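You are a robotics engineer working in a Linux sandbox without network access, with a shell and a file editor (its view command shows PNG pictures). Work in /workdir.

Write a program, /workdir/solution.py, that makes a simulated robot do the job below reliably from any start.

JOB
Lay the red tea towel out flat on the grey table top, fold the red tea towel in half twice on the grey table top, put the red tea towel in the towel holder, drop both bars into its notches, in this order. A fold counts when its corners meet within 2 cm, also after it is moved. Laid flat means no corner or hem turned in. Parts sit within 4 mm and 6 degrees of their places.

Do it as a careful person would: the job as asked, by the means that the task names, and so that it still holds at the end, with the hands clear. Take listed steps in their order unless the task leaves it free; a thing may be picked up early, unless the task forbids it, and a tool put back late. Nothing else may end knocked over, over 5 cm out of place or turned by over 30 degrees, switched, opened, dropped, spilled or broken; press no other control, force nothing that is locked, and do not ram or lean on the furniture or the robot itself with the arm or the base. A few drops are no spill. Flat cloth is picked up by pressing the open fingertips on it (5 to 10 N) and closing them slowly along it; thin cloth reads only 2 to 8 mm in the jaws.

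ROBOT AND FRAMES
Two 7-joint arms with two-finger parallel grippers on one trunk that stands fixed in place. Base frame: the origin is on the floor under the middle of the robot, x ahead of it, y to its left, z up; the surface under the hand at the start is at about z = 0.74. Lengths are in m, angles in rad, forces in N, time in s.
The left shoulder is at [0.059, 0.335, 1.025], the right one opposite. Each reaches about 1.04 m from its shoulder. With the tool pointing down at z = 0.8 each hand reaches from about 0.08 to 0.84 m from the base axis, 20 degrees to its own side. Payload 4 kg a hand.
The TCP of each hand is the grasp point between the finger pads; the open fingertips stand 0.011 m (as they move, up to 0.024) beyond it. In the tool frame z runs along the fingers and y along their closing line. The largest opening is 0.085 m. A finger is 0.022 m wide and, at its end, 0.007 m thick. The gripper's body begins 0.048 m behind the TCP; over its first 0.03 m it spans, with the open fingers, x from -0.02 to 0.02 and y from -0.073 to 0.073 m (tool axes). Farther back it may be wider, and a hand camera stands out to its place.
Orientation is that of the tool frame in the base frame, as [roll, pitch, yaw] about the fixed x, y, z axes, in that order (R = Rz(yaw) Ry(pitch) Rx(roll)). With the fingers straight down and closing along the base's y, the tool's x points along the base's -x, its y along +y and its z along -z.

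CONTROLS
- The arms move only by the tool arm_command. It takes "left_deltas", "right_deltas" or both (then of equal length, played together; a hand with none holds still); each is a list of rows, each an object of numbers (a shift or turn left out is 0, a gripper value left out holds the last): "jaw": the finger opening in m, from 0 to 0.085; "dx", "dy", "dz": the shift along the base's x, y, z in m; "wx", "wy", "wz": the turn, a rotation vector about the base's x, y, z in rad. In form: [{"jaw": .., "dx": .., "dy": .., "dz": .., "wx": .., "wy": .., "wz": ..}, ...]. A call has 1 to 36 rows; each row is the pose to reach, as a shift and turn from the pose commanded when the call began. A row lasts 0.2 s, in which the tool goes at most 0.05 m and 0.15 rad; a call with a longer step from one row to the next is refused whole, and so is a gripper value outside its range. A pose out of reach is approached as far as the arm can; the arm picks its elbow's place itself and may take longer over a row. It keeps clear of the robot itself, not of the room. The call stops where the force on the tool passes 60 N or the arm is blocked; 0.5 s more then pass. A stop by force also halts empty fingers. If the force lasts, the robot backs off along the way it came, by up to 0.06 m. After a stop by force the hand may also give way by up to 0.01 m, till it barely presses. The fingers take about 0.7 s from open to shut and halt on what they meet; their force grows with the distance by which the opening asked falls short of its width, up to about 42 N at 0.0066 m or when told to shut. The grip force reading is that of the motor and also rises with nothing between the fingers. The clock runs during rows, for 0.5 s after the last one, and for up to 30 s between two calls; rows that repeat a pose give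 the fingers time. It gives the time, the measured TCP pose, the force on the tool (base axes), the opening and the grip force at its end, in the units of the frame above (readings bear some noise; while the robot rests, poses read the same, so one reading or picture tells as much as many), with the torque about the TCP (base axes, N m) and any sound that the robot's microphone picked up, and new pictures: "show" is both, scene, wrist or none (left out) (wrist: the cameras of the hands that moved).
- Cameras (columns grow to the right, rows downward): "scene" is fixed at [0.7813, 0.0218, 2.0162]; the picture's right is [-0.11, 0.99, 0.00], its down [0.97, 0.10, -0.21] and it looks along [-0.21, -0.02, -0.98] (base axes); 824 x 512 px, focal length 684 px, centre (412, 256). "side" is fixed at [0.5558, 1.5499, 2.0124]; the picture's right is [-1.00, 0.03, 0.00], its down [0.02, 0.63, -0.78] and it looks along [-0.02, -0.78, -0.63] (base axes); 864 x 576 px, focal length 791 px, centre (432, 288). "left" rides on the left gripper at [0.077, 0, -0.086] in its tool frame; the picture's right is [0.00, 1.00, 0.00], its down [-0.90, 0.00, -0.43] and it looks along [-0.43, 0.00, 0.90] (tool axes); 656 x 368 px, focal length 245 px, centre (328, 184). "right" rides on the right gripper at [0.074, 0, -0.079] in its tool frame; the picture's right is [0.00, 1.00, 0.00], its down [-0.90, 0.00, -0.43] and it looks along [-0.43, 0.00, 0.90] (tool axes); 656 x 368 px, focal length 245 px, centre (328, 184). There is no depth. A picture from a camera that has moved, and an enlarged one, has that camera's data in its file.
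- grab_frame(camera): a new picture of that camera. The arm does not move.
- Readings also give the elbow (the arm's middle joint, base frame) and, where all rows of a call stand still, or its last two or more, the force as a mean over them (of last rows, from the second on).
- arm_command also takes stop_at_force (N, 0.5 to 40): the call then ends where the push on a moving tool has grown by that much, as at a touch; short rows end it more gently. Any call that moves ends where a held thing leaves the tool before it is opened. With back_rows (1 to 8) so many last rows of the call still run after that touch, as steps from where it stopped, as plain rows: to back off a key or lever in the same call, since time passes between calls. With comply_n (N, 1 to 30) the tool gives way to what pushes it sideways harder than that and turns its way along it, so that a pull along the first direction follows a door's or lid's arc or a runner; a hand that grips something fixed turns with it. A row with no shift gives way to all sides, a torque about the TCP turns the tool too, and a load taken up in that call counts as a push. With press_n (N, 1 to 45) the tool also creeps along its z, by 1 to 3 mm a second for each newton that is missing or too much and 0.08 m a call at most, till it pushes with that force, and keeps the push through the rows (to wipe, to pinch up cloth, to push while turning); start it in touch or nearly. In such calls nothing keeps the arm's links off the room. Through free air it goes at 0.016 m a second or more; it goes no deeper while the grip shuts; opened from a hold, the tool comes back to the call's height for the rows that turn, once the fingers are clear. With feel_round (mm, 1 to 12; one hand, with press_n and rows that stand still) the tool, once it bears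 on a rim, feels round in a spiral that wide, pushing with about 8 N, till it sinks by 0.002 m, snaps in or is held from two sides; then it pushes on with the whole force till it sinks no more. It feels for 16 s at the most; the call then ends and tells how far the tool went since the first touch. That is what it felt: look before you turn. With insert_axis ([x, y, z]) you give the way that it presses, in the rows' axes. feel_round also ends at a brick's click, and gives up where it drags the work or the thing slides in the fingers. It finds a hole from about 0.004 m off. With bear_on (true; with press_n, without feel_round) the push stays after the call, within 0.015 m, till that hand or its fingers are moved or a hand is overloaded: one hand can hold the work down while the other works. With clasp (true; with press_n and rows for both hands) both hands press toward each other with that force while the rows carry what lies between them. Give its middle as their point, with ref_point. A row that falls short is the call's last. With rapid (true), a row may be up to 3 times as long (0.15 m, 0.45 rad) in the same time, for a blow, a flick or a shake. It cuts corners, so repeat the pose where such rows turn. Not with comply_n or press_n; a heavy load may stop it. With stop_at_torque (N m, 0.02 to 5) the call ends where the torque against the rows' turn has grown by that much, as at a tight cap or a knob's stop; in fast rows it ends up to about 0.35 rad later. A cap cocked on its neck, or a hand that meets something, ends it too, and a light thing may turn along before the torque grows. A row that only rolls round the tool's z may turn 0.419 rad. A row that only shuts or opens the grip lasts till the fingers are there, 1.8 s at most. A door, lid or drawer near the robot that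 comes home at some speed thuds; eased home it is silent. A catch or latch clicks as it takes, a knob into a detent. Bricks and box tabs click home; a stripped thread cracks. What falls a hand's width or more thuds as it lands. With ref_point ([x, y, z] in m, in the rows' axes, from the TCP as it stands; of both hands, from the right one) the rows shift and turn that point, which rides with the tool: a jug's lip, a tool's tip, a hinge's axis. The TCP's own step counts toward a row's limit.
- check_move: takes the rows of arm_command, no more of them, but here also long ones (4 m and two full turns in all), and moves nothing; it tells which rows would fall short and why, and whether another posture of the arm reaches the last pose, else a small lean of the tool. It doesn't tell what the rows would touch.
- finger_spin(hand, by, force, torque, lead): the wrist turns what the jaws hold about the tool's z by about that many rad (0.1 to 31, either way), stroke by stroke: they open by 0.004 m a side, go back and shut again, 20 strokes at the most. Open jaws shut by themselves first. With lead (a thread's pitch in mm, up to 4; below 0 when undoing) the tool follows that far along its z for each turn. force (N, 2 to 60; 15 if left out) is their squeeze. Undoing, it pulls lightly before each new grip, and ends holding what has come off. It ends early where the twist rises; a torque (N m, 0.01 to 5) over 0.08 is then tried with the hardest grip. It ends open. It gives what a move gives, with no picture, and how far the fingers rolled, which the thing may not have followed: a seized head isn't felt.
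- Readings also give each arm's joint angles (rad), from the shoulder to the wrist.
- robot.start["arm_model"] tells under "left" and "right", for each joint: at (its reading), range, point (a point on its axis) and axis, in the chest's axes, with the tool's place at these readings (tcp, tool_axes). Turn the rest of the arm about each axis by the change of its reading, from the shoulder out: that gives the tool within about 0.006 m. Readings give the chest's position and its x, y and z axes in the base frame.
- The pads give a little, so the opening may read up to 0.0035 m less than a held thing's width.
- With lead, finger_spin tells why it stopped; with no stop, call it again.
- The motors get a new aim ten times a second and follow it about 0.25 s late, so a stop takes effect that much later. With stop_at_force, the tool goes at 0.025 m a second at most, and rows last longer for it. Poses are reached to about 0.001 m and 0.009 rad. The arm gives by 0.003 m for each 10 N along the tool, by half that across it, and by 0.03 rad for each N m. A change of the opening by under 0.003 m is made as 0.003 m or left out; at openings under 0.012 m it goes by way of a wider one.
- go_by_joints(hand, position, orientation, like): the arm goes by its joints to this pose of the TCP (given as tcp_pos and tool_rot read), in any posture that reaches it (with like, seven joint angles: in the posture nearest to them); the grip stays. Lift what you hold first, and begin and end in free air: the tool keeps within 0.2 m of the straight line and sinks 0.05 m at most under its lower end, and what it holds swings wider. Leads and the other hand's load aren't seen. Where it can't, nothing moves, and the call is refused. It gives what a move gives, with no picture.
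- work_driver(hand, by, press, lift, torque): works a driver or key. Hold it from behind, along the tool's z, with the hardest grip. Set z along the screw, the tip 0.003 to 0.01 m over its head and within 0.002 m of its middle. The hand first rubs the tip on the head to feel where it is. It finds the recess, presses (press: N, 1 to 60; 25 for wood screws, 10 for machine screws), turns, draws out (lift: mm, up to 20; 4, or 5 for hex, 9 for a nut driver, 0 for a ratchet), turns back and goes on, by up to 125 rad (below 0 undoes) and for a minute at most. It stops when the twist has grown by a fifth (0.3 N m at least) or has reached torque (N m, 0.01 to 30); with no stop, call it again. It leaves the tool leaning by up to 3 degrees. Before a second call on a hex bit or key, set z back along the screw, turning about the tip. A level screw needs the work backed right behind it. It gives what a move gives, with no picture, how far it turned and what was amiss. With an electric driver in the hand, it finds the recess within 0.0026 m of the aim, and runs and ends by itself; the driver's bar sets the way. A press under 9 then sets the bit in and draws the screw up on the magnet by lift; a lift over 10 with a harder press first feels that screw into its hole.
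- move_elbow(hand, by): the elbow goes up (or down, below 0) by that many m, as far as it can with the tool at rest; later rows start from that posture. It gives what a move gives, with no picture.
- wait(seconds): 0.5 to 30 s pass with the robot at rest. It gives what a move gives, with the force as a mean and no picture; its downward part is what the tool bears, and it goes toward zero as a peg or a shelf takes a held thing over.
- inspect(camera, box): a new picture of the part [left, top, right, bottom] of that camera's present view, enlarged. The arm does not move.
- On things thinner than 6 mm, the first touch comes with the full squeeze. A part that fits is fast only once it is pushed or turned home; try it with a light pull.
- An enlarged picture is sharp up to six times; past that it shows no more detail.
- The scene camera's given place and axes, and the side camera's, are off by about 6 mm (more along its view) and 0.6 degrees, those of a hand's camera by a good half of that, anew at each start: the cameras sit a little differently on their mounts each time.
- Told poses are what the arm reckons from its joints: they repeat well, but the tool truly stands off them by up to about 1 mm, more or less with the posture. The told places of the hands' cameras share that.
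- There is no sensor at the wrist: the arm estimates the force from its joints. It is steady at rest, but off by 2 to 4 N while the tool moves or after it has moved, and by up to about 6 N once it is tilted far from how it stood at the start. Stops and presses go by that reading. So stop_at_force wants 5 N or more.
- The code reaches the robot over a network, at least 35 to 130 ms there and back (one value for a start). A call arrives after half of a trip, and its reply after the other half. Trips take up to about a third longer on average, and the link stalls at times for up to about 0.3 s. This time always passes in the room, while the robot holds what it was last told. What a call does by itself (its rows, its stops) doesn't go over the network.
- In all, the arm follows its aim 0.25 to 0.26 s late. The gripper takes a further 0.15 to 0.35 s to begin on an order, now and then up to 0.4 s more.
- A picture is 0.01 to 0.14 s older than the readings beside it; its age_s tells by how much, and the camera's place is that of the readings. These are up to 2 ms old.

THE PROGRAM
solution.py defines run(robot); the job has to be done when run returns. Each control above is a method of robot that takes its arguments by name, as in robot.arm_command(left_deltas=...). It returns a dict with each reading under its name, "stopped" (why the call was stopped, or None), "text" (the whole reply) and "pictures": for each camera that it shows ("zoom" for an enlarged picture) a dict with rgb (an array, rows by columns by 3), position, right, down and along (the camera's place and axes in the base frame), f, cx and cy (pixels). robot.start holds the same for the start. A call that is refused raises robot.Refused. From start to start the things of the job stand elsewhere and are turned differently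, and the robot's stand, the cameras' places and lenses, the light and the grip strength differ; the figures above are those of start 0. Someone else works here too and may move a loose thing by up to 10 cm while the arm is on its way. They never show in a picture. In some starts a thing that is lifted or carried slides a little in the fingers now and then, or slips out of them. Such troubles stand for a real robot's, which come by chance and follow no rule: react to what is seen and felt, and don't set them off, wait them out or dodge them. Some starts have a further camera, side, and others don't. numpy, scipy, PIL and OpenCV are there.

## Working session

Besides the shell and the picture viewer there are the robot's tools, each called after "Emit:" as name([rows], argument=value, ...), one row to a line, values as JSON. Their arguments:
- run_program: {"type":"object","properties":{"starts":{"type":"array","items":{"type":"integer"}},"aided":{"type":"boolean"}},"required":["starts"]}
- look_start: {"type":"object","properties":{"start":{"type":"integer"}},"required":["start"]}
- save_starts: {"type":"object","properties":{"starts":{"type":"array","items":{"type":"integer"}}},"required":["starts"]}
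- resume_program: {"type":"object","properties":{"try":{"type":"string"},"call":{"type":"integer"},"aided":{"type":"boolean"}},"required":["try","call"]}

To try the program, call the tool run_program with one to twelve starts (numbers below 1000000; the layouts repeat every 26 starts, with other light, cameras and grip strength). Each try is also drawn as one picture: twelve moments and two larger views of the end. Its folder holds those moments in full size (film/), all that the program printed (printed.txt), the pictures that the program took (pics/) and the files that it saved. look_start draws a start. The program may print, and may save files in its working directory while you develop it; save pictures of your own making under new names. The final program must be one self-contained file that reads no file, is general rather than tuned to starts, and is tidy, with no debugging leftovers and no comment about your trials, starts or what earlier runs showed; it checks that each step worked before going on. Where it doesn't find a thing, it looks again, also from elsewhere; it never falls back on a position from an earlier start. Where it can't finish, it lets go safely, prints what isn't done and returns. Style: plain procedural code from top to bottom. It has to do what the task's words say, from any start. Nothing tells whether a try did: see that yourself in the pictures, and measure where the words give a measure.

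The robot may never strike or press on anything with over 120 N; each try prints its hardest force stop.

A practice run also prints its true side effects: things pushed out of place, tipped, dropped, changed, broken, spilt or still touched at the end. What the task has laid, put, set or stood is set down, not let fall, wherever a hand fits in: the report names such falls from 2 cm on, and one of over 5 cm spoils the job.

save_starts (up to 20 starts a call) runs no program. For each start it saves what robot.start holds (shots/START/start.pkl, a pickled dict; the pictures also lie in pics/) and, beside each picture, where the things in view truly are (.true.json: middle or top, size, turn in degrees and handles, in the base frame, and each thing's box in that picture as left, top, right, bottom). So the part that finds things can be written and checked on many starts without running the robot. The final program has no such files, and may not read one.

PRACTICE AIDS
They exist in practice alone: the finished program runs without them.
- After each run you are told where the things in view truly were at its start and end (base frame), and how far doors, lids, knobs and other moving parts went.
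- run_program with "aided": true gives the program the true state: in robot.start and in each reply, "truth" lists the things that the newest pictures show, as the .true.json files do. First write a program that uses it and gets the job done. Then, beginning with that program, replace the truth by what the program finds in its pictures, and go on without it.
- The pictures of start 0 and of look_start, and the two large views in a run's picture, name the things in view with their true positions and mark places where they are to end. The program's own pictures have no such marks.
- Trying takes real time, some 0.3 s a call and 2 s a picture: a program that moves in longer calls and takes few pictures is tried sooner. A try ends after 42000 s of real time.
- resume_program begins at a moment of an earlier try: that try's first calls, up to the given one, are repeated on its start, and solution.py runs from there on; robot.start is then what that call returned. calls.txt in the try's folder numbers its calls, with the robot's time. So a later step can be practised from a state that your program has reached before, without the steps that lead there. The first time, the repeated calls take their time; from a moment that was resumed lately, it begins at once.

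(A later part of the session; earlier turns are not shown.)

```bash
cd /workdir && cat fold.py
```

```text
# ---------------------------------------------------------------- folding

def pinch_ridge(spots, closing, gap, base=0.0):
    """Presses both fingertips of each hand on the cloth and shuts them evenly, so that a ridge rises at its spot."""
    goals = {}
    for hand, xy in spots.items():
        yaw = pick_yaw(hand, at(xy, 0.0), closing, near=side_yaw(hand))
        lean = level_lean(hand, xy, yaw)
        if lean is None:
            raise Retry("the towel is out of reach")
        low = 0.008 - finger_short(gap) + 0.011 * math.sin(norm(lean))
        goals[hand] = [{"tip": at(xy, base + height), "yaw": yaw, "lean": lean, "jaw": gap} for height in (0.06, 0.02, low)]
    move(goals, speed=0.18)
    play({h: [{**S[h], "jaw": gap * k} for k in [1.0] * 6 + list(np.linspace(1, 0, 8)[1:]) + [0.0]] for h in spots}, press_n=8)
    st("shut")


def first_fold(box):
    """Lifts the flat towel by its long middle line, so that it hangs doubled, and draws it in over the table's edge."""
    middle, way, table = box["middle"], box["way"], S["table"]
    for inset, gap in ((0.016, 0.034), (0.022, 0.04), (0.016, 0.03)):
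        pinch_ridge({h: middle + SIDE[h] * way * (box["length"] / 2 - inset) for h in HANDS}, across(way), gap)
        if lifts(HANDS):
            break
    else:
        raise Retry("the towel's middle cannot be pinched")
    span, y = norm(S["left"]["tip"] - S["right"]["tip"]), np.clip(0.05, table["middle"], table["left"] - LONG / 2 - 0.02)
    move({h: {**goal, "yaw": side_yaw(h)} for h, goal in pair(middle[0], 0.21, span - 0.006, y).items()}, speed=0.15); st("hang")
    check_hold(*HANDS)
    draw_in(span - 0.003, SHORT / 2, table["front"] + SHORT / 2 - 0.01, 0.01, y)
    let_go(jaw=0.014)


def take_fold(hand, strip, place, depth, yaw):
    """Pinches the doubled towel's fold so far to the left of its middle; gives whether the hold is firm."""
    out = -across(strip["way"])
    point = strip["middle"] + out * (strip["breadth"] / 2 - 0.03) + strip["way"] * place
    return pinch({hand: (point + out * edge_from(strip["view"], point, out, 0.01), -out, depth, yaw)})


def fold_ends(strip):
    """How far to the left of the doubled towel's middle its fold ends, on the left and on the right."""
    point = strip["middle"] - across(strip["way"]) * (strip["breadth"] / 2 - 0.03)
    return [sense * edge_from(strip["view"], point, sense * strip["way"], 0.012) for sense in (1, -1)]


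def raise_flap():
    """Bends back the edge that the left hand holds, so that it stays raised and a finger can later push against it."""
    def travel(lean):
        course = forecast("left", joints_of("left"), [{**S["left"], "lean": lean * k} for k in np.linspace(0.0, 1.0, 14)])
        return np.abs(np.diff(course, axis=0)).sum() + abs(lean[1])

    lean = min((np.array([0.52, aside]) for aside in np.linspace(-0.2, 0.2, 9)), key=travel)
    move({"left": [{"tip": at(S["left"]["tip"], 0.007), "lean": lean}, {"lean": (0.0, 0.0)}]})
    let_go(["left"], jaw=0.014); jw("left", "flap")


def take_both(out, gap):
    """Opens the left hand over the raised flap while its inner finger pins the cloth, and shuts it on both halves."""
    pin = S["left"]["tip"][:2]

    def state(jaw, angle):
        spread, down = np.r_[out * math.cos(angle), math.sin(angle)], np.r_[out * math.sin(angle), -math.cos(angle)]
        tip = at(pin, 0.005 + 0.007 * math.sin(angle)) + spread * jaw / 2 + down * finger_short(jaw)
        return {**S["left"], "tip": tip, "lean": angle * out, "jaw": jaw}

    start = S["left"]["lean"] @ out
    path = [state(0.0, angle) for angle in np.linspace(start, 0.55, 2 + int(abs(0.55 - start) / 0.12))[1:]]
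    path += [state(jaw, 0.55) for jaw in np.r_[np.linspace(0.012, gap, 6), gap]]
    play({"left": path + [state(gap, angle) for angle in np.linspace(0.55, 0.0, 6)[1:]]}); jw("left", "open")
    shut({"left": (-out, gap)})
    return width("left") > BOTH_HALVES


def second_fold(strip):
    """Swings the right end of the doubled towel over onto its left end, and takes both ends there in the left hand."""
    way, out = strip["way"], -across(strip["way"])
    left, right = fold_ends(strip)
    yaw = heading(out) + 1.5 * math.pi
    move({"right": park("right", strip["middle"][1] - 0.22)})
    if not take_fold("left", strip, left - 0.018, 0.024, yaw):
        raise Retry("the towel's left end is not firmly held")
    end = S["left"]["tip"][:2] - 0.003 * out
    raise_flap()
    if not take_fold("left", strip, right + 0.018, 0.023, yaw):
        raise Retry("the towel's right end is not firmly held")
    jw("left", "regrip")
    start, legs = S["left"]["tip"][:2], []
    for part, back, height, angle in SWING:
        legs.append({"tip": at(start + part * (end - start) - back * out, height), "yaw": yaw - angle, "lean": np.interp(part, [0.8, 0.99], [0.0, 0.55]) * out})
    if P["jaws"]:
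        for a, b in ((0, 4), (4, 6), (6, 8), (8, 9)):
            move({"left": legs[a:b]}, speed=0.15); st("swing"); zoom("scene", at(end - [0.06, 0.16], 0.05), 0.18, "swing")
        snap("left", "hover"); legs = legs[9:]
    move({"left": legs}, speed=0.15); st("door"); jw("left", "landed")
    check_hold("left")
    if P["jaws"]: zoom("scene", at(end - [0.06, 0.08], 0.0), 0.16, "door")
    if not (take_both(out, 0.046) or take_both(out, 0.054)):
        raise Retry("only one half of the folded towel is held")
    jw("left", "pair")


def square_up(strip):
    """Takes the other end of the first fold too, lets the layers hang straight, and lays the towel down beside the holder."""
    table, yaw = S["table"], S["left"]["yaw"]
    if not take_fold("right", strip, np.mean(fold_ends(strip)) + 0.028, 0.026, math.pi / 2 + wrap(yaw - math.pi / 2)):
        raise Retry("the folded towel is not firmly held")
    jw("right", "C")
    span, y = norm(S["left"]["tip"] - S["right"]["tip"]) - 0.002, max(table["middle"] - 0.06, -0.2)
    move(pair(strip["middle"][0], 0.21, span, y, lean=(0.0, 0.0), yaw=math.pi / 2), speed=0.15, hold=2)
    st("hang"); log("gaps", gaps()); jw("left", "hang")
    check_hold(*HANDS)
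    if width("left") < BOTH_HALVES:
        raise Retry("only one half of the folded towel is held")
    end = np.clip(S["holder"][0] + 0.07, table["front"] + 0.19, 0.68)
    draw_in(span, SHORT / 2, end, 0.012, y)
    let_go(jaw=0.03)
    move({"left": park("left", y + 0.1)})
    return np.array([end - 0.07, y])


def see_stack(hand, middle, way, base=0.0):
    """Looks at the twice folded towel from above; gives the rectangle that fits it."""
    for _ in range(4):
        pic = look({hand: {**over(hand, middle, math.pi + wrap(heading(way) - math.pi / 2, math.pi), 0.32, 0.2), "jaw": 0.085}})[hand]
        view = cloth_view([pic], middle - 0.3, middle + 0.3, base + 0.008)
        if view is None:
            break
        show("stack", view, pics=[pic]); log("gaps", gaps())
        if view["free"].all() and norm(view["middle"] - middle) < 0.04:
            return outline_box(view, way)
        middle = view["middle"]
    raise Retry("the folded towel is not seen whole")


def check_shape(box, length, breadth, slack, what):
    """Makes sure that the outline is a rectangle of about that size, as it is only when the layers lie on each other."""
    if max(abs(box["length"] - length), abs(box["breadth"] - breadth), box["short"] - 0.003, box["spill"] - 0.002) > slack:
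        raise Retry("the corners of the %s do not meet" % what)


def trail(hold, course, end, down):
    """Points (xy, course) on which to lead the towel, like a trailer, until it lies straight along down behind end."""
    axle, path = hold - 0.17 * along(course), []
    while not path or (end - hold) @ along(down) > 0.0025 and len(path) < 250:
        wish = down - math.atan((axle - end) @ across(along(down)) / 0.12)
        hold = hold + 0.005 * along(course + np.clip(2.5 * wrap(wish - course), -0.9, 0.9))
        course += wrap(heading(hold - axle) - course)
        axle = hold - 0.17 * along(course)
        path.append((hold, course))
    return path[::-6][::-1]


def into_holder(box):
    """Takes the folded towel by the middle of its second fold and leads it over the holder's side wall, its open end trailing."""
    way, holder = box["way"], S["holder"]
    down = holder[2] - math.pi / 2
    edge = box["middle"] + way * edge_from(box["view"], box["middle"], way, 0.015)
    if not pinch({"right": (edge, -way, 0.027, heading(way) + 1.5 * math.pi)}):
        raise Retry("the folded towel is not firmly held")
    jw("right", "carry")
    end = holder[:2] + along(down) * (box["length"] / 2 - 0.02)
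    goals = []
    for i, (xy, course) in enumerate(trail(S["right"]["tip"][:2], heading(way), end, down)):
        height = min(0.03 * (i + 1.5), np.interp(norm(end - xy), [0.0, 0.03, 0.12, 0.2], [0.024, 0.035, 0.065, 0.07]))
        goals.append({"tip": at(xy, height), "yaw": course + 1.5 * math.pi, "lean": (0.0, 0.0)})
    for part in (goals[:2], goals[2:]):
        if part:
            move({"right": part}, speed=0.12); st("carry"); log("gaps", gaps())
        check_hold("right")
    let_go(["right"], jaw=0.03)


def check_in_holder(length, breadth):
    """Makes sure that the towel lies inside the holder's walls, folded as it was."""
    holder = S["holder"]
    box = see_stack("right", holder[:2], along(holder[2] - math.pi / 2), 0.008); st("in")
    own = (box["view"]["outline"] - holder[:2]) @ np.array([along(holder[2]), across(along(holder[2]))]).T
    if np.any(np.abs(own) > HOLDER / 2 - 0.008):
        raise Retry("the towel does not lie inside the holder")
    check_shape(box, length, breadth, P["slack3"], "towel in the holder")


def fetch_back():
    """Lifts the towel out of the holder or off its wall, if it lies there, and puts it on the free part of the table."""
    for _ in range(4):
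        holder, _ = see_holder()
        pic = look({"right": over("right", holder[:2] + [0.0, 0.1], math.pi, 0.44, 0.22)})["right"]
        view = cloth_view([pic], holder[:2] - 0.3, holder[:2] + [0.3, 0.55], 0.015)
        show("fetch", view)
        if view is None:
            return
        cells = np.argwhere(view["mask"][::4, ::4]) * 4
        points, depth = cells * view["cell"] + view["low"], ndimage.distance_transform_edt(view["mask"])[tuple(cells.T)] * view["cell"]
        beyond = np.max(np.abs((points - holder[:2]) @ np.array([along(holder[2]), across(along(holder[2]))]).T) - HOLDER / 2, axis=1)
        if beyond.min() > 0.0:
            return
        best = np.argmax(np.minimum(depth, 0.03) + np.minimum(np.abs(beyond), 0.06))
        move({"left": park("left", S["table"]["middle"])})
        pinch_ridge({"right": points[best]}, [0.0, 1.0], 0.05, 0.016 if beyond[best] < 0 else 0.006)
        if holds("right"):
            move({"right": {"tip": at(points[best], 0.55)}}, speed=0.15)
        put_down()
```

```bash
cd /workdir && cat cloth.py
```

```text
# ---------------------------------------------------------------- handling cloth

def finger_short(jaw):
    """How far the open fingertips stay behind the place of the shut ones."""
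    return 0.013 * (jaw / 0.085) ** 2.3


def level_lean(hand, xy, yaw, most=0.5):
    """A lean about the closing line that reaches xy, so that both fingertips meet the table together."""
    return reach_lean(hand, at(xy, 0.0), way=along(yaw), most=most)


def side_yaw(hand):
    """The yaw at which the hand's camera stands toward the other hand."""
    return math.pi - SIDE[hand] * math.pi / 2


def zone_view(pics, height=0.002):
    table = S["table"]
    return cloth_view(pics, np.array([table["near"] - 0.03, table["middle"] - 0.42]), np.array([table["far"], table["left"] + 0.03]), height)


def survey_pictures(x=None):
    """Looks at the free part of the table with both hands' cameras."""
    table = S["table"]
    x = table["front"] + 0.13 if x is None else x
    return list(look({h: {**over(h, np.array([x, table["middle"] + SIDE[h] * 0.16]), side_yaw(h), 0.47), "jaw": 0.085} for h in HANDS}).values())


def survey():
    pics = survey_pictures()
    view = zone_view(pics)
    show("survey", view, find_tips(view) if view else (), pics=pics); st("survey")
    if view is None:
        raise Retry("the towel is not seen")
    return {**view, "pics": pics}


def close_look(aims):
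    """Looks closely at a tip with each hand, (tip, yaw) for each, and gives the tips as seen from there."""
    pics = look({h: {**over(h, t["point"] + 0.02 * t["inward"], yaw, 0.225, 0.24), "jaw": 0.07} for h, (t, yaw) in aims.items()})
    found = {}
    for hand, (tip, _) in aims.items():
        view = cloth_view([pics[hand]], tip["point"] - 0.14, tip["point"] + 0.14)
        tips = find_tips(view) if view else []
        show("close" + hand[0], view, tips, pics=[pics[hand]])
        tips = [t for t in tips if norm(t["point"] - tip["point"]) < 0.035 and t["inward"] @ tip["inward"] > 0.5]
        if tips:
            found[hand] = min(tips, key=lambda t: norm(t["point"] - tip["point"]))
        elif view is not None and np.min(np.linalg.norm(view["outline"][view["free"]] - tip["point"], axis=1), initial=1.0) < 0.012:
            found[hand] = tip
        else:
            raise Retry("the towel is not where it was")
    return found


def find_mount(pics, xy):
    """The shift and turn of a hand's camera at which its pictures of the spread towel round xy agree best."""
    x, y = np.meshgrid(*(np.arange(c - 0.18, c + 0.18, 0.003) for c in xy), indexing="ij")
    grid = np.stack([x, y, np.full_like(x, TOP + 0.002)], -1)
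    doubt, fix = np.array([0.004, 0.004, 0.012, 0.006, 0.006, 0.006]), np.zeros(6)

    def misfit(fix, blur, shown=None):
        rgb, seen = map(np.array, zip(*(sample(remounted(pic, fix * doubt), grid) for pic in pics)))
        shown = ndimage.binary_erosion(seen, np.ones((1, 4 * blur + 1, 4 * blur + 1))) if shown is None else shown
        red = ndimage.gaussian_filter(np.log((rgb[..., 0] + 6) / (rgb[..., 1] + 6)), (0, blur, blur))
        return (red - (red * shown).sum(0) / np.maximum(shown.sum(0), 1))[shown], shown

    for blur in (4, 4, 4, 3, 3, 2, 2, 1, 1, 1, 1):
        error, shown = misfit(fix, blur)
        slopes = np.array([(misfit(fix + 0.1 * step, blur, shown)[0] - error) / 0.1 for step in np.eye(6)])
        weighted = slopes / (error.var() + error ** 2) / (60 * blur ** 2)
        fix = fix - np.linalg.solve(weighted @ slopes.T + np.eye(6), weighted @ error + fix)
    log("mount", (fix * doubt).round(4).tolist(), float(error.std()))
    return fix * doubt if np.abs(fix).max() < 4 else np.zeros(6)


def calibrate(view):
    """Finds how the hands' cameras sit on their mounts, from pictures of the spread towel at several yaws and heights."""
    spots = {h: view["middle"] + [0.0, SIDE[h] * 0.16] for h in HANDS}
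    shots = [look({h: over(h, spots[h], side_yaw(h) + SIDE[h] * by, height, 0.2) for h in HANDS})
             for by, height in ((0.0, 0.26), (math.pi / 2, 0.3), (math.pi, 0.26), (math.pi, 0.44), (math.pi / 2, 0.44))]
    pickle.dump((shots, view["pics"], spots), open("calib.pkl", "wb"))
    S["mount"] = {h: find_mount([shot[h] for shot in shots] + [pic], spots[h]) for h, pic in zip(HANDS, view["pics"])}
    S["calibrated"] = True


def edge_from(view, origin, way, band=0.03):
    """How far the outline lies from origin along way."""
    line = view["outline"] - origin
    far = line @ way
    far = far[(np.abs(line @ across(way)) < band) & (far > 0)]
    return float(np.median(far)) if len(far) else 0.0


def outline_box(view, way):
    """The rectangle that fits the outline, its length about along way, and how far the outline falls short of it or spills over it."""
    angle = math.radians(cv2.minAreaRect(view["outline"].astype(np.float32))[2])
    way, middle = along(heading(way) + wrap(angle - heading(way), math.pi / 2)), view["middle"]
    for _ in range(3):
        ahead, behind = (edge_from(view, middle, s * way, 0.06) for s in (1, -1))
        length, middle = ahead + behind, middle + way * (ahead - behind) / 2
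        cuts = [middle + s * way * 0.33 * length for s in (1, -1)]
        sides = np.array([[edge_from(view, cut, s * across(way), 0.12 * length) for s in (1, -1)] for cut in cuts])
        cuts = [cut + across(way) * (left - right) / 2 for cut, (left, right) in zip(cuts, sides)]
        middle, way, breadth = np.mean(cuts, 0), unit(cuts[0] - cuts[1]), sides.sum() / 2
    own = (view["outline"] - middle) @ np.array([way, across(way)]).T
    out = np.max(np.abs(own) - [length / 2, breadth / 2], axis=1)
    blunt = [np.min(np.linalg.norm(own - [u * length / 2, v * breadth / 2], axis=1)) for u in (-1, 1) for v in (-1, 1)]
    box = {"view": view, "middle": middle, "way": way, "length": length, "breadth": breadth, "short": max(-out.min(), 0.7 * max(blunt)), "spill": out.max(),
           "blunt": max(blunt)}
    log("box", middle, round(math.degrees(heading(way)), 1), *(round(float(box[k]), 4) for k in ("length", "breadth", "short", "spill")), np.array(blunt), np.ptp(own, axis=0), "free", float(view["free"].mean()))
    return box


def measure(view, height):
    """Looks at both ends of the spread towel from close above; gives the rectangle that fits it."""
    box = outline_box(view, [0.0, 1.0])
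    by = heading(box["way"]) - math.pi / 2
    pics = look({h: over(h, box["middle"] + SIDE[h] * box["way"] * 0.2, side_yaw(h) + by, 0.27, 0.2) for h in HANDS})
    pics = view["pics"] + list(pics.values())
    view = zone_view(pics, height)
    if view is None:
        raise Retry("the towel is not where it was")
    show("measure", view, pics=pics); log("gaps", gaps())
    return outline_box(view, box["way"])


def shut(jobs):
    """Presses the open fingers down and shuts them while the inner one stays. A job is (inward, gap)."""
    parts = [1.0] * 5 + list(np.linspace(1, 0, 8)[1:]) + [0.0]
    play({h: [{**S[h], "jaw": gap * k, "tip": S[h]["tip"] + np.r_[inward * gap * (1 - k) / 2, 0.0]} for k in parts] for h, (inward, gap) in jobs.items()}, press_n=7)
    st("shut")
    return all(width(hand) > FIRM for hand in jobs)


def pinch(jobs):
    """Takes the cloth's edge, the outer finger starting just off it. A job is (edge, inward, depth, yaw)."""
    goals, grips = {}, {}
    for hand, (edge, inward, depth, yaw) in jobs.items():
        gap = depth + 0.012
        closing = across(along(yaw)) * np.sign(across(along(yaw)) @ inward)
        xy = edge + inward * depth - closing * gap / 2
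        lean = level_lean(hand, xy, yaw, 0.75)
        lean = reach_lean(hand, at(xy, 0.0)) if lean is None else lean
        if lean is None:
            raise Retry("the towel is out of reach")
        low = 0.007 - finger_short(gap) + 0.011 * math.sin(norm(lean))
        goals[hand] = [{"tip": at(xy, 0.06), "yaw": yaw, "lean": lean, "jaw": gap}, {"tip": at(xy, 0.018)}, {"tip": at(xy, low)}]
        grips[hand] = (closing, gap)
    move(goals, speed=0.18)
    return shut(grips)


def lifts(hands):
    """Lifts what the hands have pinched a little; if one has no firm hold, they set it down again and let go."""
    spots = {h: S[h]["tip"] for h in hands}
    if all(width(hand) > FIRM for hand in hands):
        try:
            move({h: {"tip": at(spots[h], 0.075)} for h in hands}, speed=0.13, hold=1)
        except Retry as why:
            log("   lift:", str(why)[:70], [width(h) for h in hands])
        if all(holds(hand) for hand in hands):
            return True
        move({h: {"tip": at(spots[h], 0.012)} for h in hands}, speed=0.13)
    log("weak")
    let_go(hands)
    return False


def check_hold(*hands):
    for hand in hands:
        if not holds(hand):
            raise Retry("the %s hand is empty" % hand)


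def let_go(hands=HANDS, jaw=0.04):
    """Opens the hands where they are and lifts them clear."""
    move({h: [{"jaw": jaw}, {}, {}, {}, {"tip": at(S[h]["tip"], max(0.1, S[h]["tip"][2] - TOP))}] for h in hands})


def put_down():
    """Draws whatever cloth still hangs from the hands well onto the table, and lets go."""
    hands = [h for h in HANDS if holds(h) and S[h]["tip"][2] > TOP + 0.05]
    if len(hands) == 1:
        hand, table = hands[0], S["table"]
        move({OTHER[hand]: [{"jaw": 0.04}, {"tip": S[OTHER[hand]]["tip"] + [0.0, -SIDE[hand] * 0.1, 0.08]}, park(OTHER[hand], table["middle"])]})
        move({hand: [{"tip": at([table["front"] + x, table["middle"]], z), "lean": (0.0, 0.0)} for x, z in ((0.1, 0.55), (0.2, 0.2), (0.3, 0.04))]})
    elif hands:
        shift = at([S["table"]["front"] + 0.25, S["table"]["middle"]], 0.04) - (S["left"]["tip"] + S["right"]["tip"]) / 2
        move({h: [{"tip": S[h]["tip"] + shift * [0.5, 1.0, 0.0]}, {"tip": S[h]["tip"] + shift}] for h in HANDS})
    let_go()


def recover():
    """Puts down what is held; arms that have got into an awkward posture first go back to the one they began in."""
    for _ in range(2):
        try:
            put_down()
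            if all(abs(joints_of(hand)[2]) < 1.3 for hand in HANDS):
                return
        except Retry as why:
            log("   recover:", str(why)[:70])
        go_home()


def pull_taut(most):
    """Draws the hands apart along y until the cloth pulls; gives the span."""
    span = abs(S["left"]["tip"][1] - S["right"]["tip"][1])
    if most > span:
        move({h: {"tip": S[h]["tip"] + [0.0, SIDE[h] * (most - span) / 2, 0.0]} for h in HANDS}, speed=0.025, stop_at_force=5)
    check_hold(*HANDS)
    return norm(tip_of("left") - tip_of("right"))


def pair(x, height, span, y=None, **more):
    """Goals for two hands that hold a line along y."""
    y = S["table"]["middle"] if y is None else y
    return {h: {"tip": at([x, y + SIDE[h] * span / 2], height), **more} for h in HANDS}


def together(*pairs):
    return {h: [p[h] for p in pairs] for h in HANDS}


def tip_yaw(hand, tip):
    """The yaw that pinches a tip so that the cloth will face the other hand at yaw pi, and how far reach turns it aside."""
    middle = heading(at(tip["point"], 0.0) - SHOULDER[hand]) + math.pi
    for by in sorted(np.arange(-3.1, 3.11, 0.1), key=abs):
        yaw = middle + wrap(heading(tip["inward"]) - SIDE[hand] * math.pi / 2 + by - middle)
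        if abs(yaw - middle) < math.pi - 0.25 and level_lean(hand, tip["point"], yaw) is not None:
            return yaw, abs(by)
    return middle, math.pi


def take_tip(hand, tip):
    """Pinches a tip of the towel along its middle line."""
    for depth in (0.04, 0.046, 0.052):
        tip = close_look({hand: (tip, tip_yaw(hand, tip)[0])})[hand]
        pinch({hand: (tip["point"], tip["inward"], depth, tip_yaw(hand, tip)[0])})
        if lifts([hand]):
            return
    raise Retry("a tip of the towel cannot be pinched")


def park(hand, y):
    """The goal where a hand waits while the other one works round y."""
    y = SIDE[hand] * max(SIDE[hand] * y + 0.33, 0.1)
    return {"tip": at([S["table"]["front"] + 0.02, y], 0.25), "lean": (0.0, 0.0), "yaw": math.pi}


def draw_in(span, length, end, low=0.01, y=None):
    """Lets the held cloth hang beyond the table's near edge and draws it in over that edge, until the hands are at x = end."""
    near = S["table"]["near"]
    legs = [pair(x, z, span, y) for x, z in ((near - 0.04, length + 0.04), (near - 0.04, max(0.08, length - 0.13)), (near + 0.04, 0.065),
                                               (near + 0.13, max(low, 0.028)), (end - 0.01, max(low, 0.016)), (end, low))]
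    for leg in legs:
        for hand in HANDS:
            leg[hand]["lean"] = (0.0, 0.0)
    move(together(*legs[:2]), speed=0.2); st("over")
    check_hold(*HANDS)
    move(together(*legs[2:]), speed=0.17)
    check_hold(*HANDS); st("laid")


def take_lowest(holder):
    """Hangs the towel from one hand, draws it in over the table's edge and takes its free end with the other hand."""
    near, middle = S["table"]["near"], S["table"]["middle"]
    taker, side = OTHER[holder], SIDE[holder]
    y = np.clip(0.0, middle - 0.15, middle + 0.15)
    move({holder: [{"tip": at(S[holder]["tip"], 0.2), "lean": (0.0, 0.0)}, {"tip": at([near + 0.12, y], 0.6), "yaw": side_yaw(holder)}],
          taker: park(taker, y)})
    check_hold(holder); st("hang")
    move({holder: [{"tip": at([max(near - 0.07, 0.19), y], height)} for height in (0.6, 0.4)]}, speed=0.2); st("over")
    spot = np.array([near + 0.12, y + side * 0.03])
    reply = move({holder: [{"tip": at([near + 0.1, y + side * 0.03], 0.3)}, {"tip": at([near + 0.43, y + side * 0.15], 0.3)}, {}],
                  taker: [{}, {"yaw": side_yaw(holder), "jaw": 0.06}, over(taker, spot, side_yaw(holder), 0.307)]}, speed=0.2, show="wrist")
    check_hold(holder); st("strip")
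    view = zone_view([reply["pictures"][taker]])
    tips = find_tips(view) if view else []
    show("strip", view, tips, pics=[reply["pictures"][taker]])
    if not tips:
        raise Retry("no free end")
    take_tip(taker, max(tips, key=lambda t: norm(t["point"] - S[holder]["tip"][:2]) + 0.04 * t["clean"]))


def stretch(height, slack, most):
    """Raises both hands with the cloth between them and pulls it taut; gives the span."""
    hang = pair(S["table"]["near"] + 0.08, height, slack, lean=(0.0, 0.0), yaw=math.pi)
    move(hang)
    return pull_taut(most) - 0.007


def lay_diagonal():
    """Lays the towel down doubled along the line between the hands. Gives the hand at which the upper layer's long hem ends."""
    table = S["table"]
    span = stretch(0.33, 0.4, 0.6)
    log("diagonal span", span); st("taut")
    end = max(table["near"] + 0.33, 0.62)
    draw_in(span, 0.29, end, 0.045, table["middle"] + 0.015)
    if span < 0.5:
        return None
    pics = [grab(hand) for hand in HANDS]
    view = zone_view(pics)
    spots = [np.array([end - x, table["middle"] + 0.015 + y]) for x in (0.06, 0.1) for y in (-0.1, -0.05, 0.0, 0.05, 0.1)]
    twist = sum(weave_match(view, spot, [0.0, 1.0]) for spot in spots) if view else 0j
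    show("twist", view, marks=spots, pics=pics); log("twist", twist)
    return "left" if twist.imag < 0 else "right"


def hand_over(hand):
    """Sets one hand's end of the towel down and lifts that hand."""
    move({hand: {"tip": at(S[hand]["tip"][:2] - [0.0, SIDE[hand] * 0.025], 0.014)}}, speed=0.1)
    let_go([hand])


def take_peak(hand):
    """Takes the corner of the upper layer that lies on this hand's side; False if no flat corner is there."""
    held = S[OTHER[hand]]["tip"][:2]
    spot = held + [-0.26, SIDE[hand] * 0.39]
    yaw = side_yaw(OTHER[hand])
    pic = look({hand: {**over(hand, spot, yaw, 0.357), "jaw": 0.07}})[hand]
    view = zone_view([pic])
    tips = find_tips(view) if view else []
    show("peak", view, tips, pics=[pic])
    tips = [t for t in tips if norm(t["point"] - spot) < 0.1 and t["angle"] < 2.0 and t["weave"] > 0.3]
    if tips:
        take_tip(hand, max(tips, key=lambda t: norm(t["point"] - held)))
    return bool(tips)


def open_out(view, tips):
    """Finds a diagonal by letting the towel hang, goes on from there to a long hem, and lays the towel down from that."""
    def merit(choice):
        hand, tip = choice
        return (0.5 * tip["clean"] + tip["plain"] - tip["bulk"] + 4 * norm(tip["point"] - view["middle"]) + 1.5 * tip["point"][0]
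                - 0.7 * tip_yaw(hand, tip)[1] - norm(tip["point"] - SHOULDER[hand][:2]))

    holder, tip = max(((h, t) for h in HANDS for t in tips), key=merit)
    move({OTHER[holder]: park(OTHER[holder], tip["point"][1])})
    take_tip(holder, tip)
    for _ in range(3):
        take_lowest(holder)
        keeper = lay_diagonal()
        holder = keeper or OTHER[holder]
        hand_over(OTHER[holder])
        if keeper and take_peak(OTHER[holder]):
            span = stretch(0.39, 0.38, LONG)
            log("hem span", span); st("taut")
            draw_in(span, SHORT, S["table"]["front"] + SHORT - 0.015, 0.014)
            break
    let_go()


def long_hems(view, tips):
    """The pairs of corners, the left one first, that a straight long hem joins."""
    pairs = []
    for a, b in zip(tips, tips[1:] + tips[:1]):
        a, b = sorted((a, b), key=lambda t: -t["point"][1])
        way = unit(a["point"] - b["point"])
        hem = np.linspace(a["point"], b["point"], 12)
        straight = all(np.min(np.linalg.norm(view["outline"] - p, axis=1)) < 0.045 for p in hem)
        square = all(1.2 < t["angle"] < 2.05 and t["weave"] > 0.3 for t in (a, b))
        if straight and square and way[1] > 0.75 and LONG - 0.06 < norm(a["point"] - b["point"]) < LONG + 0.025:
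            pairs.append((a, b))
    return pairs


def lay_from_hem(ends, deeper):
    """Takes a long hem by its corners, lets the towel hang from it, and draws it in over the table's edge."""
    way = unit(ends[0]["point"] - ends[1]["point"])
    inward = across(way) * np.sign(across(way) @ ends[0]["inward"])
    yaws = {h: side_yaw(h) + heading(way) - math.pi / 2 for h in HANDS}
    tips = close_look({h: (t, yaws[h]) for h, t in zip(HANDS, ends)})
    pinch({h: (t["point"] - SIDE[h] * 0.014 * way, inward, 0.033 + deeper, yaws[h]) for h, t in tips.items()})
    if not lifts(HANDS):
        return False
    span = norm(S["left"]["tip"] - S["right"]["tip"])
    hang = pair(S["table"]["near"] + 0.08, SHORT + 0.04, span - 0.004)
    for hand in HANDS:
        hang[hand].update(yaw=side_yaw(hand), lean=(0.0, 0.0))
    move(hang)
    check_hold(*HANDS)
    draw_in(span - 0.002, SHORT, S["table"]["front"] + SHORT - 0.02, 0.008)
    if inward[0] > 0:
        move({h: [{"jaw": 0.04, "tip": S[h]["tip"] + [0.018, 0.0, 0.0]}, {}, {}, {}, {"tip": S[h]["tip"] + [0.055, 0.0, 0.0]}] for h in HANDS}, speed=0.08)
    let_go()
    return True


def is_flat(box):
    return box["length"] > LONG - 0.016 and box["breadth"] > SHORT + 0.003 and max(box["short"], box["spill"], box["blunt"]) < 0.0105


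def lay_flat():
    """Works on the towel until it lies flat with its long hems along y; gives the rectangle that fits it."""
    lays = misses = 0
    for _ in range(P["tries"]):
        try:
            view = survey()
            spread = view["area"] / (LONG * SHORT)
            log("spread", spread)
            if spread > 0.8 and not S["calibrated"]:
                calibrate(view)
                continue
            if spread > 0.92 and lays >= 2 and is_flat(box := measure(view, 0.002)):
                return box
            tips = find_tips(view)
            hems = long_hems(view, tips)
            log("hems", [(a["point"].round(3).tolist(), b["point"].round(3).tolist()) for a, b in hems])
            if hems and misses < 3 and lays < (5 if spread > 0.8 else 1):
                laid = lay_from_hem(min(hems, key=lambda e: e[0]["point"][0] + e[1]["point"][0]), 0.004 * misses)
                lays, misses = (lays + 1, 0) if laid else (lays, misses + 1)
            else:
                lays = misses = 0
                open_out(view, tips)
        except Retry as why:
            log("again:", why)
            lays = 0
            recover()
    raise Trouble("the towel does not lie flat")
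```

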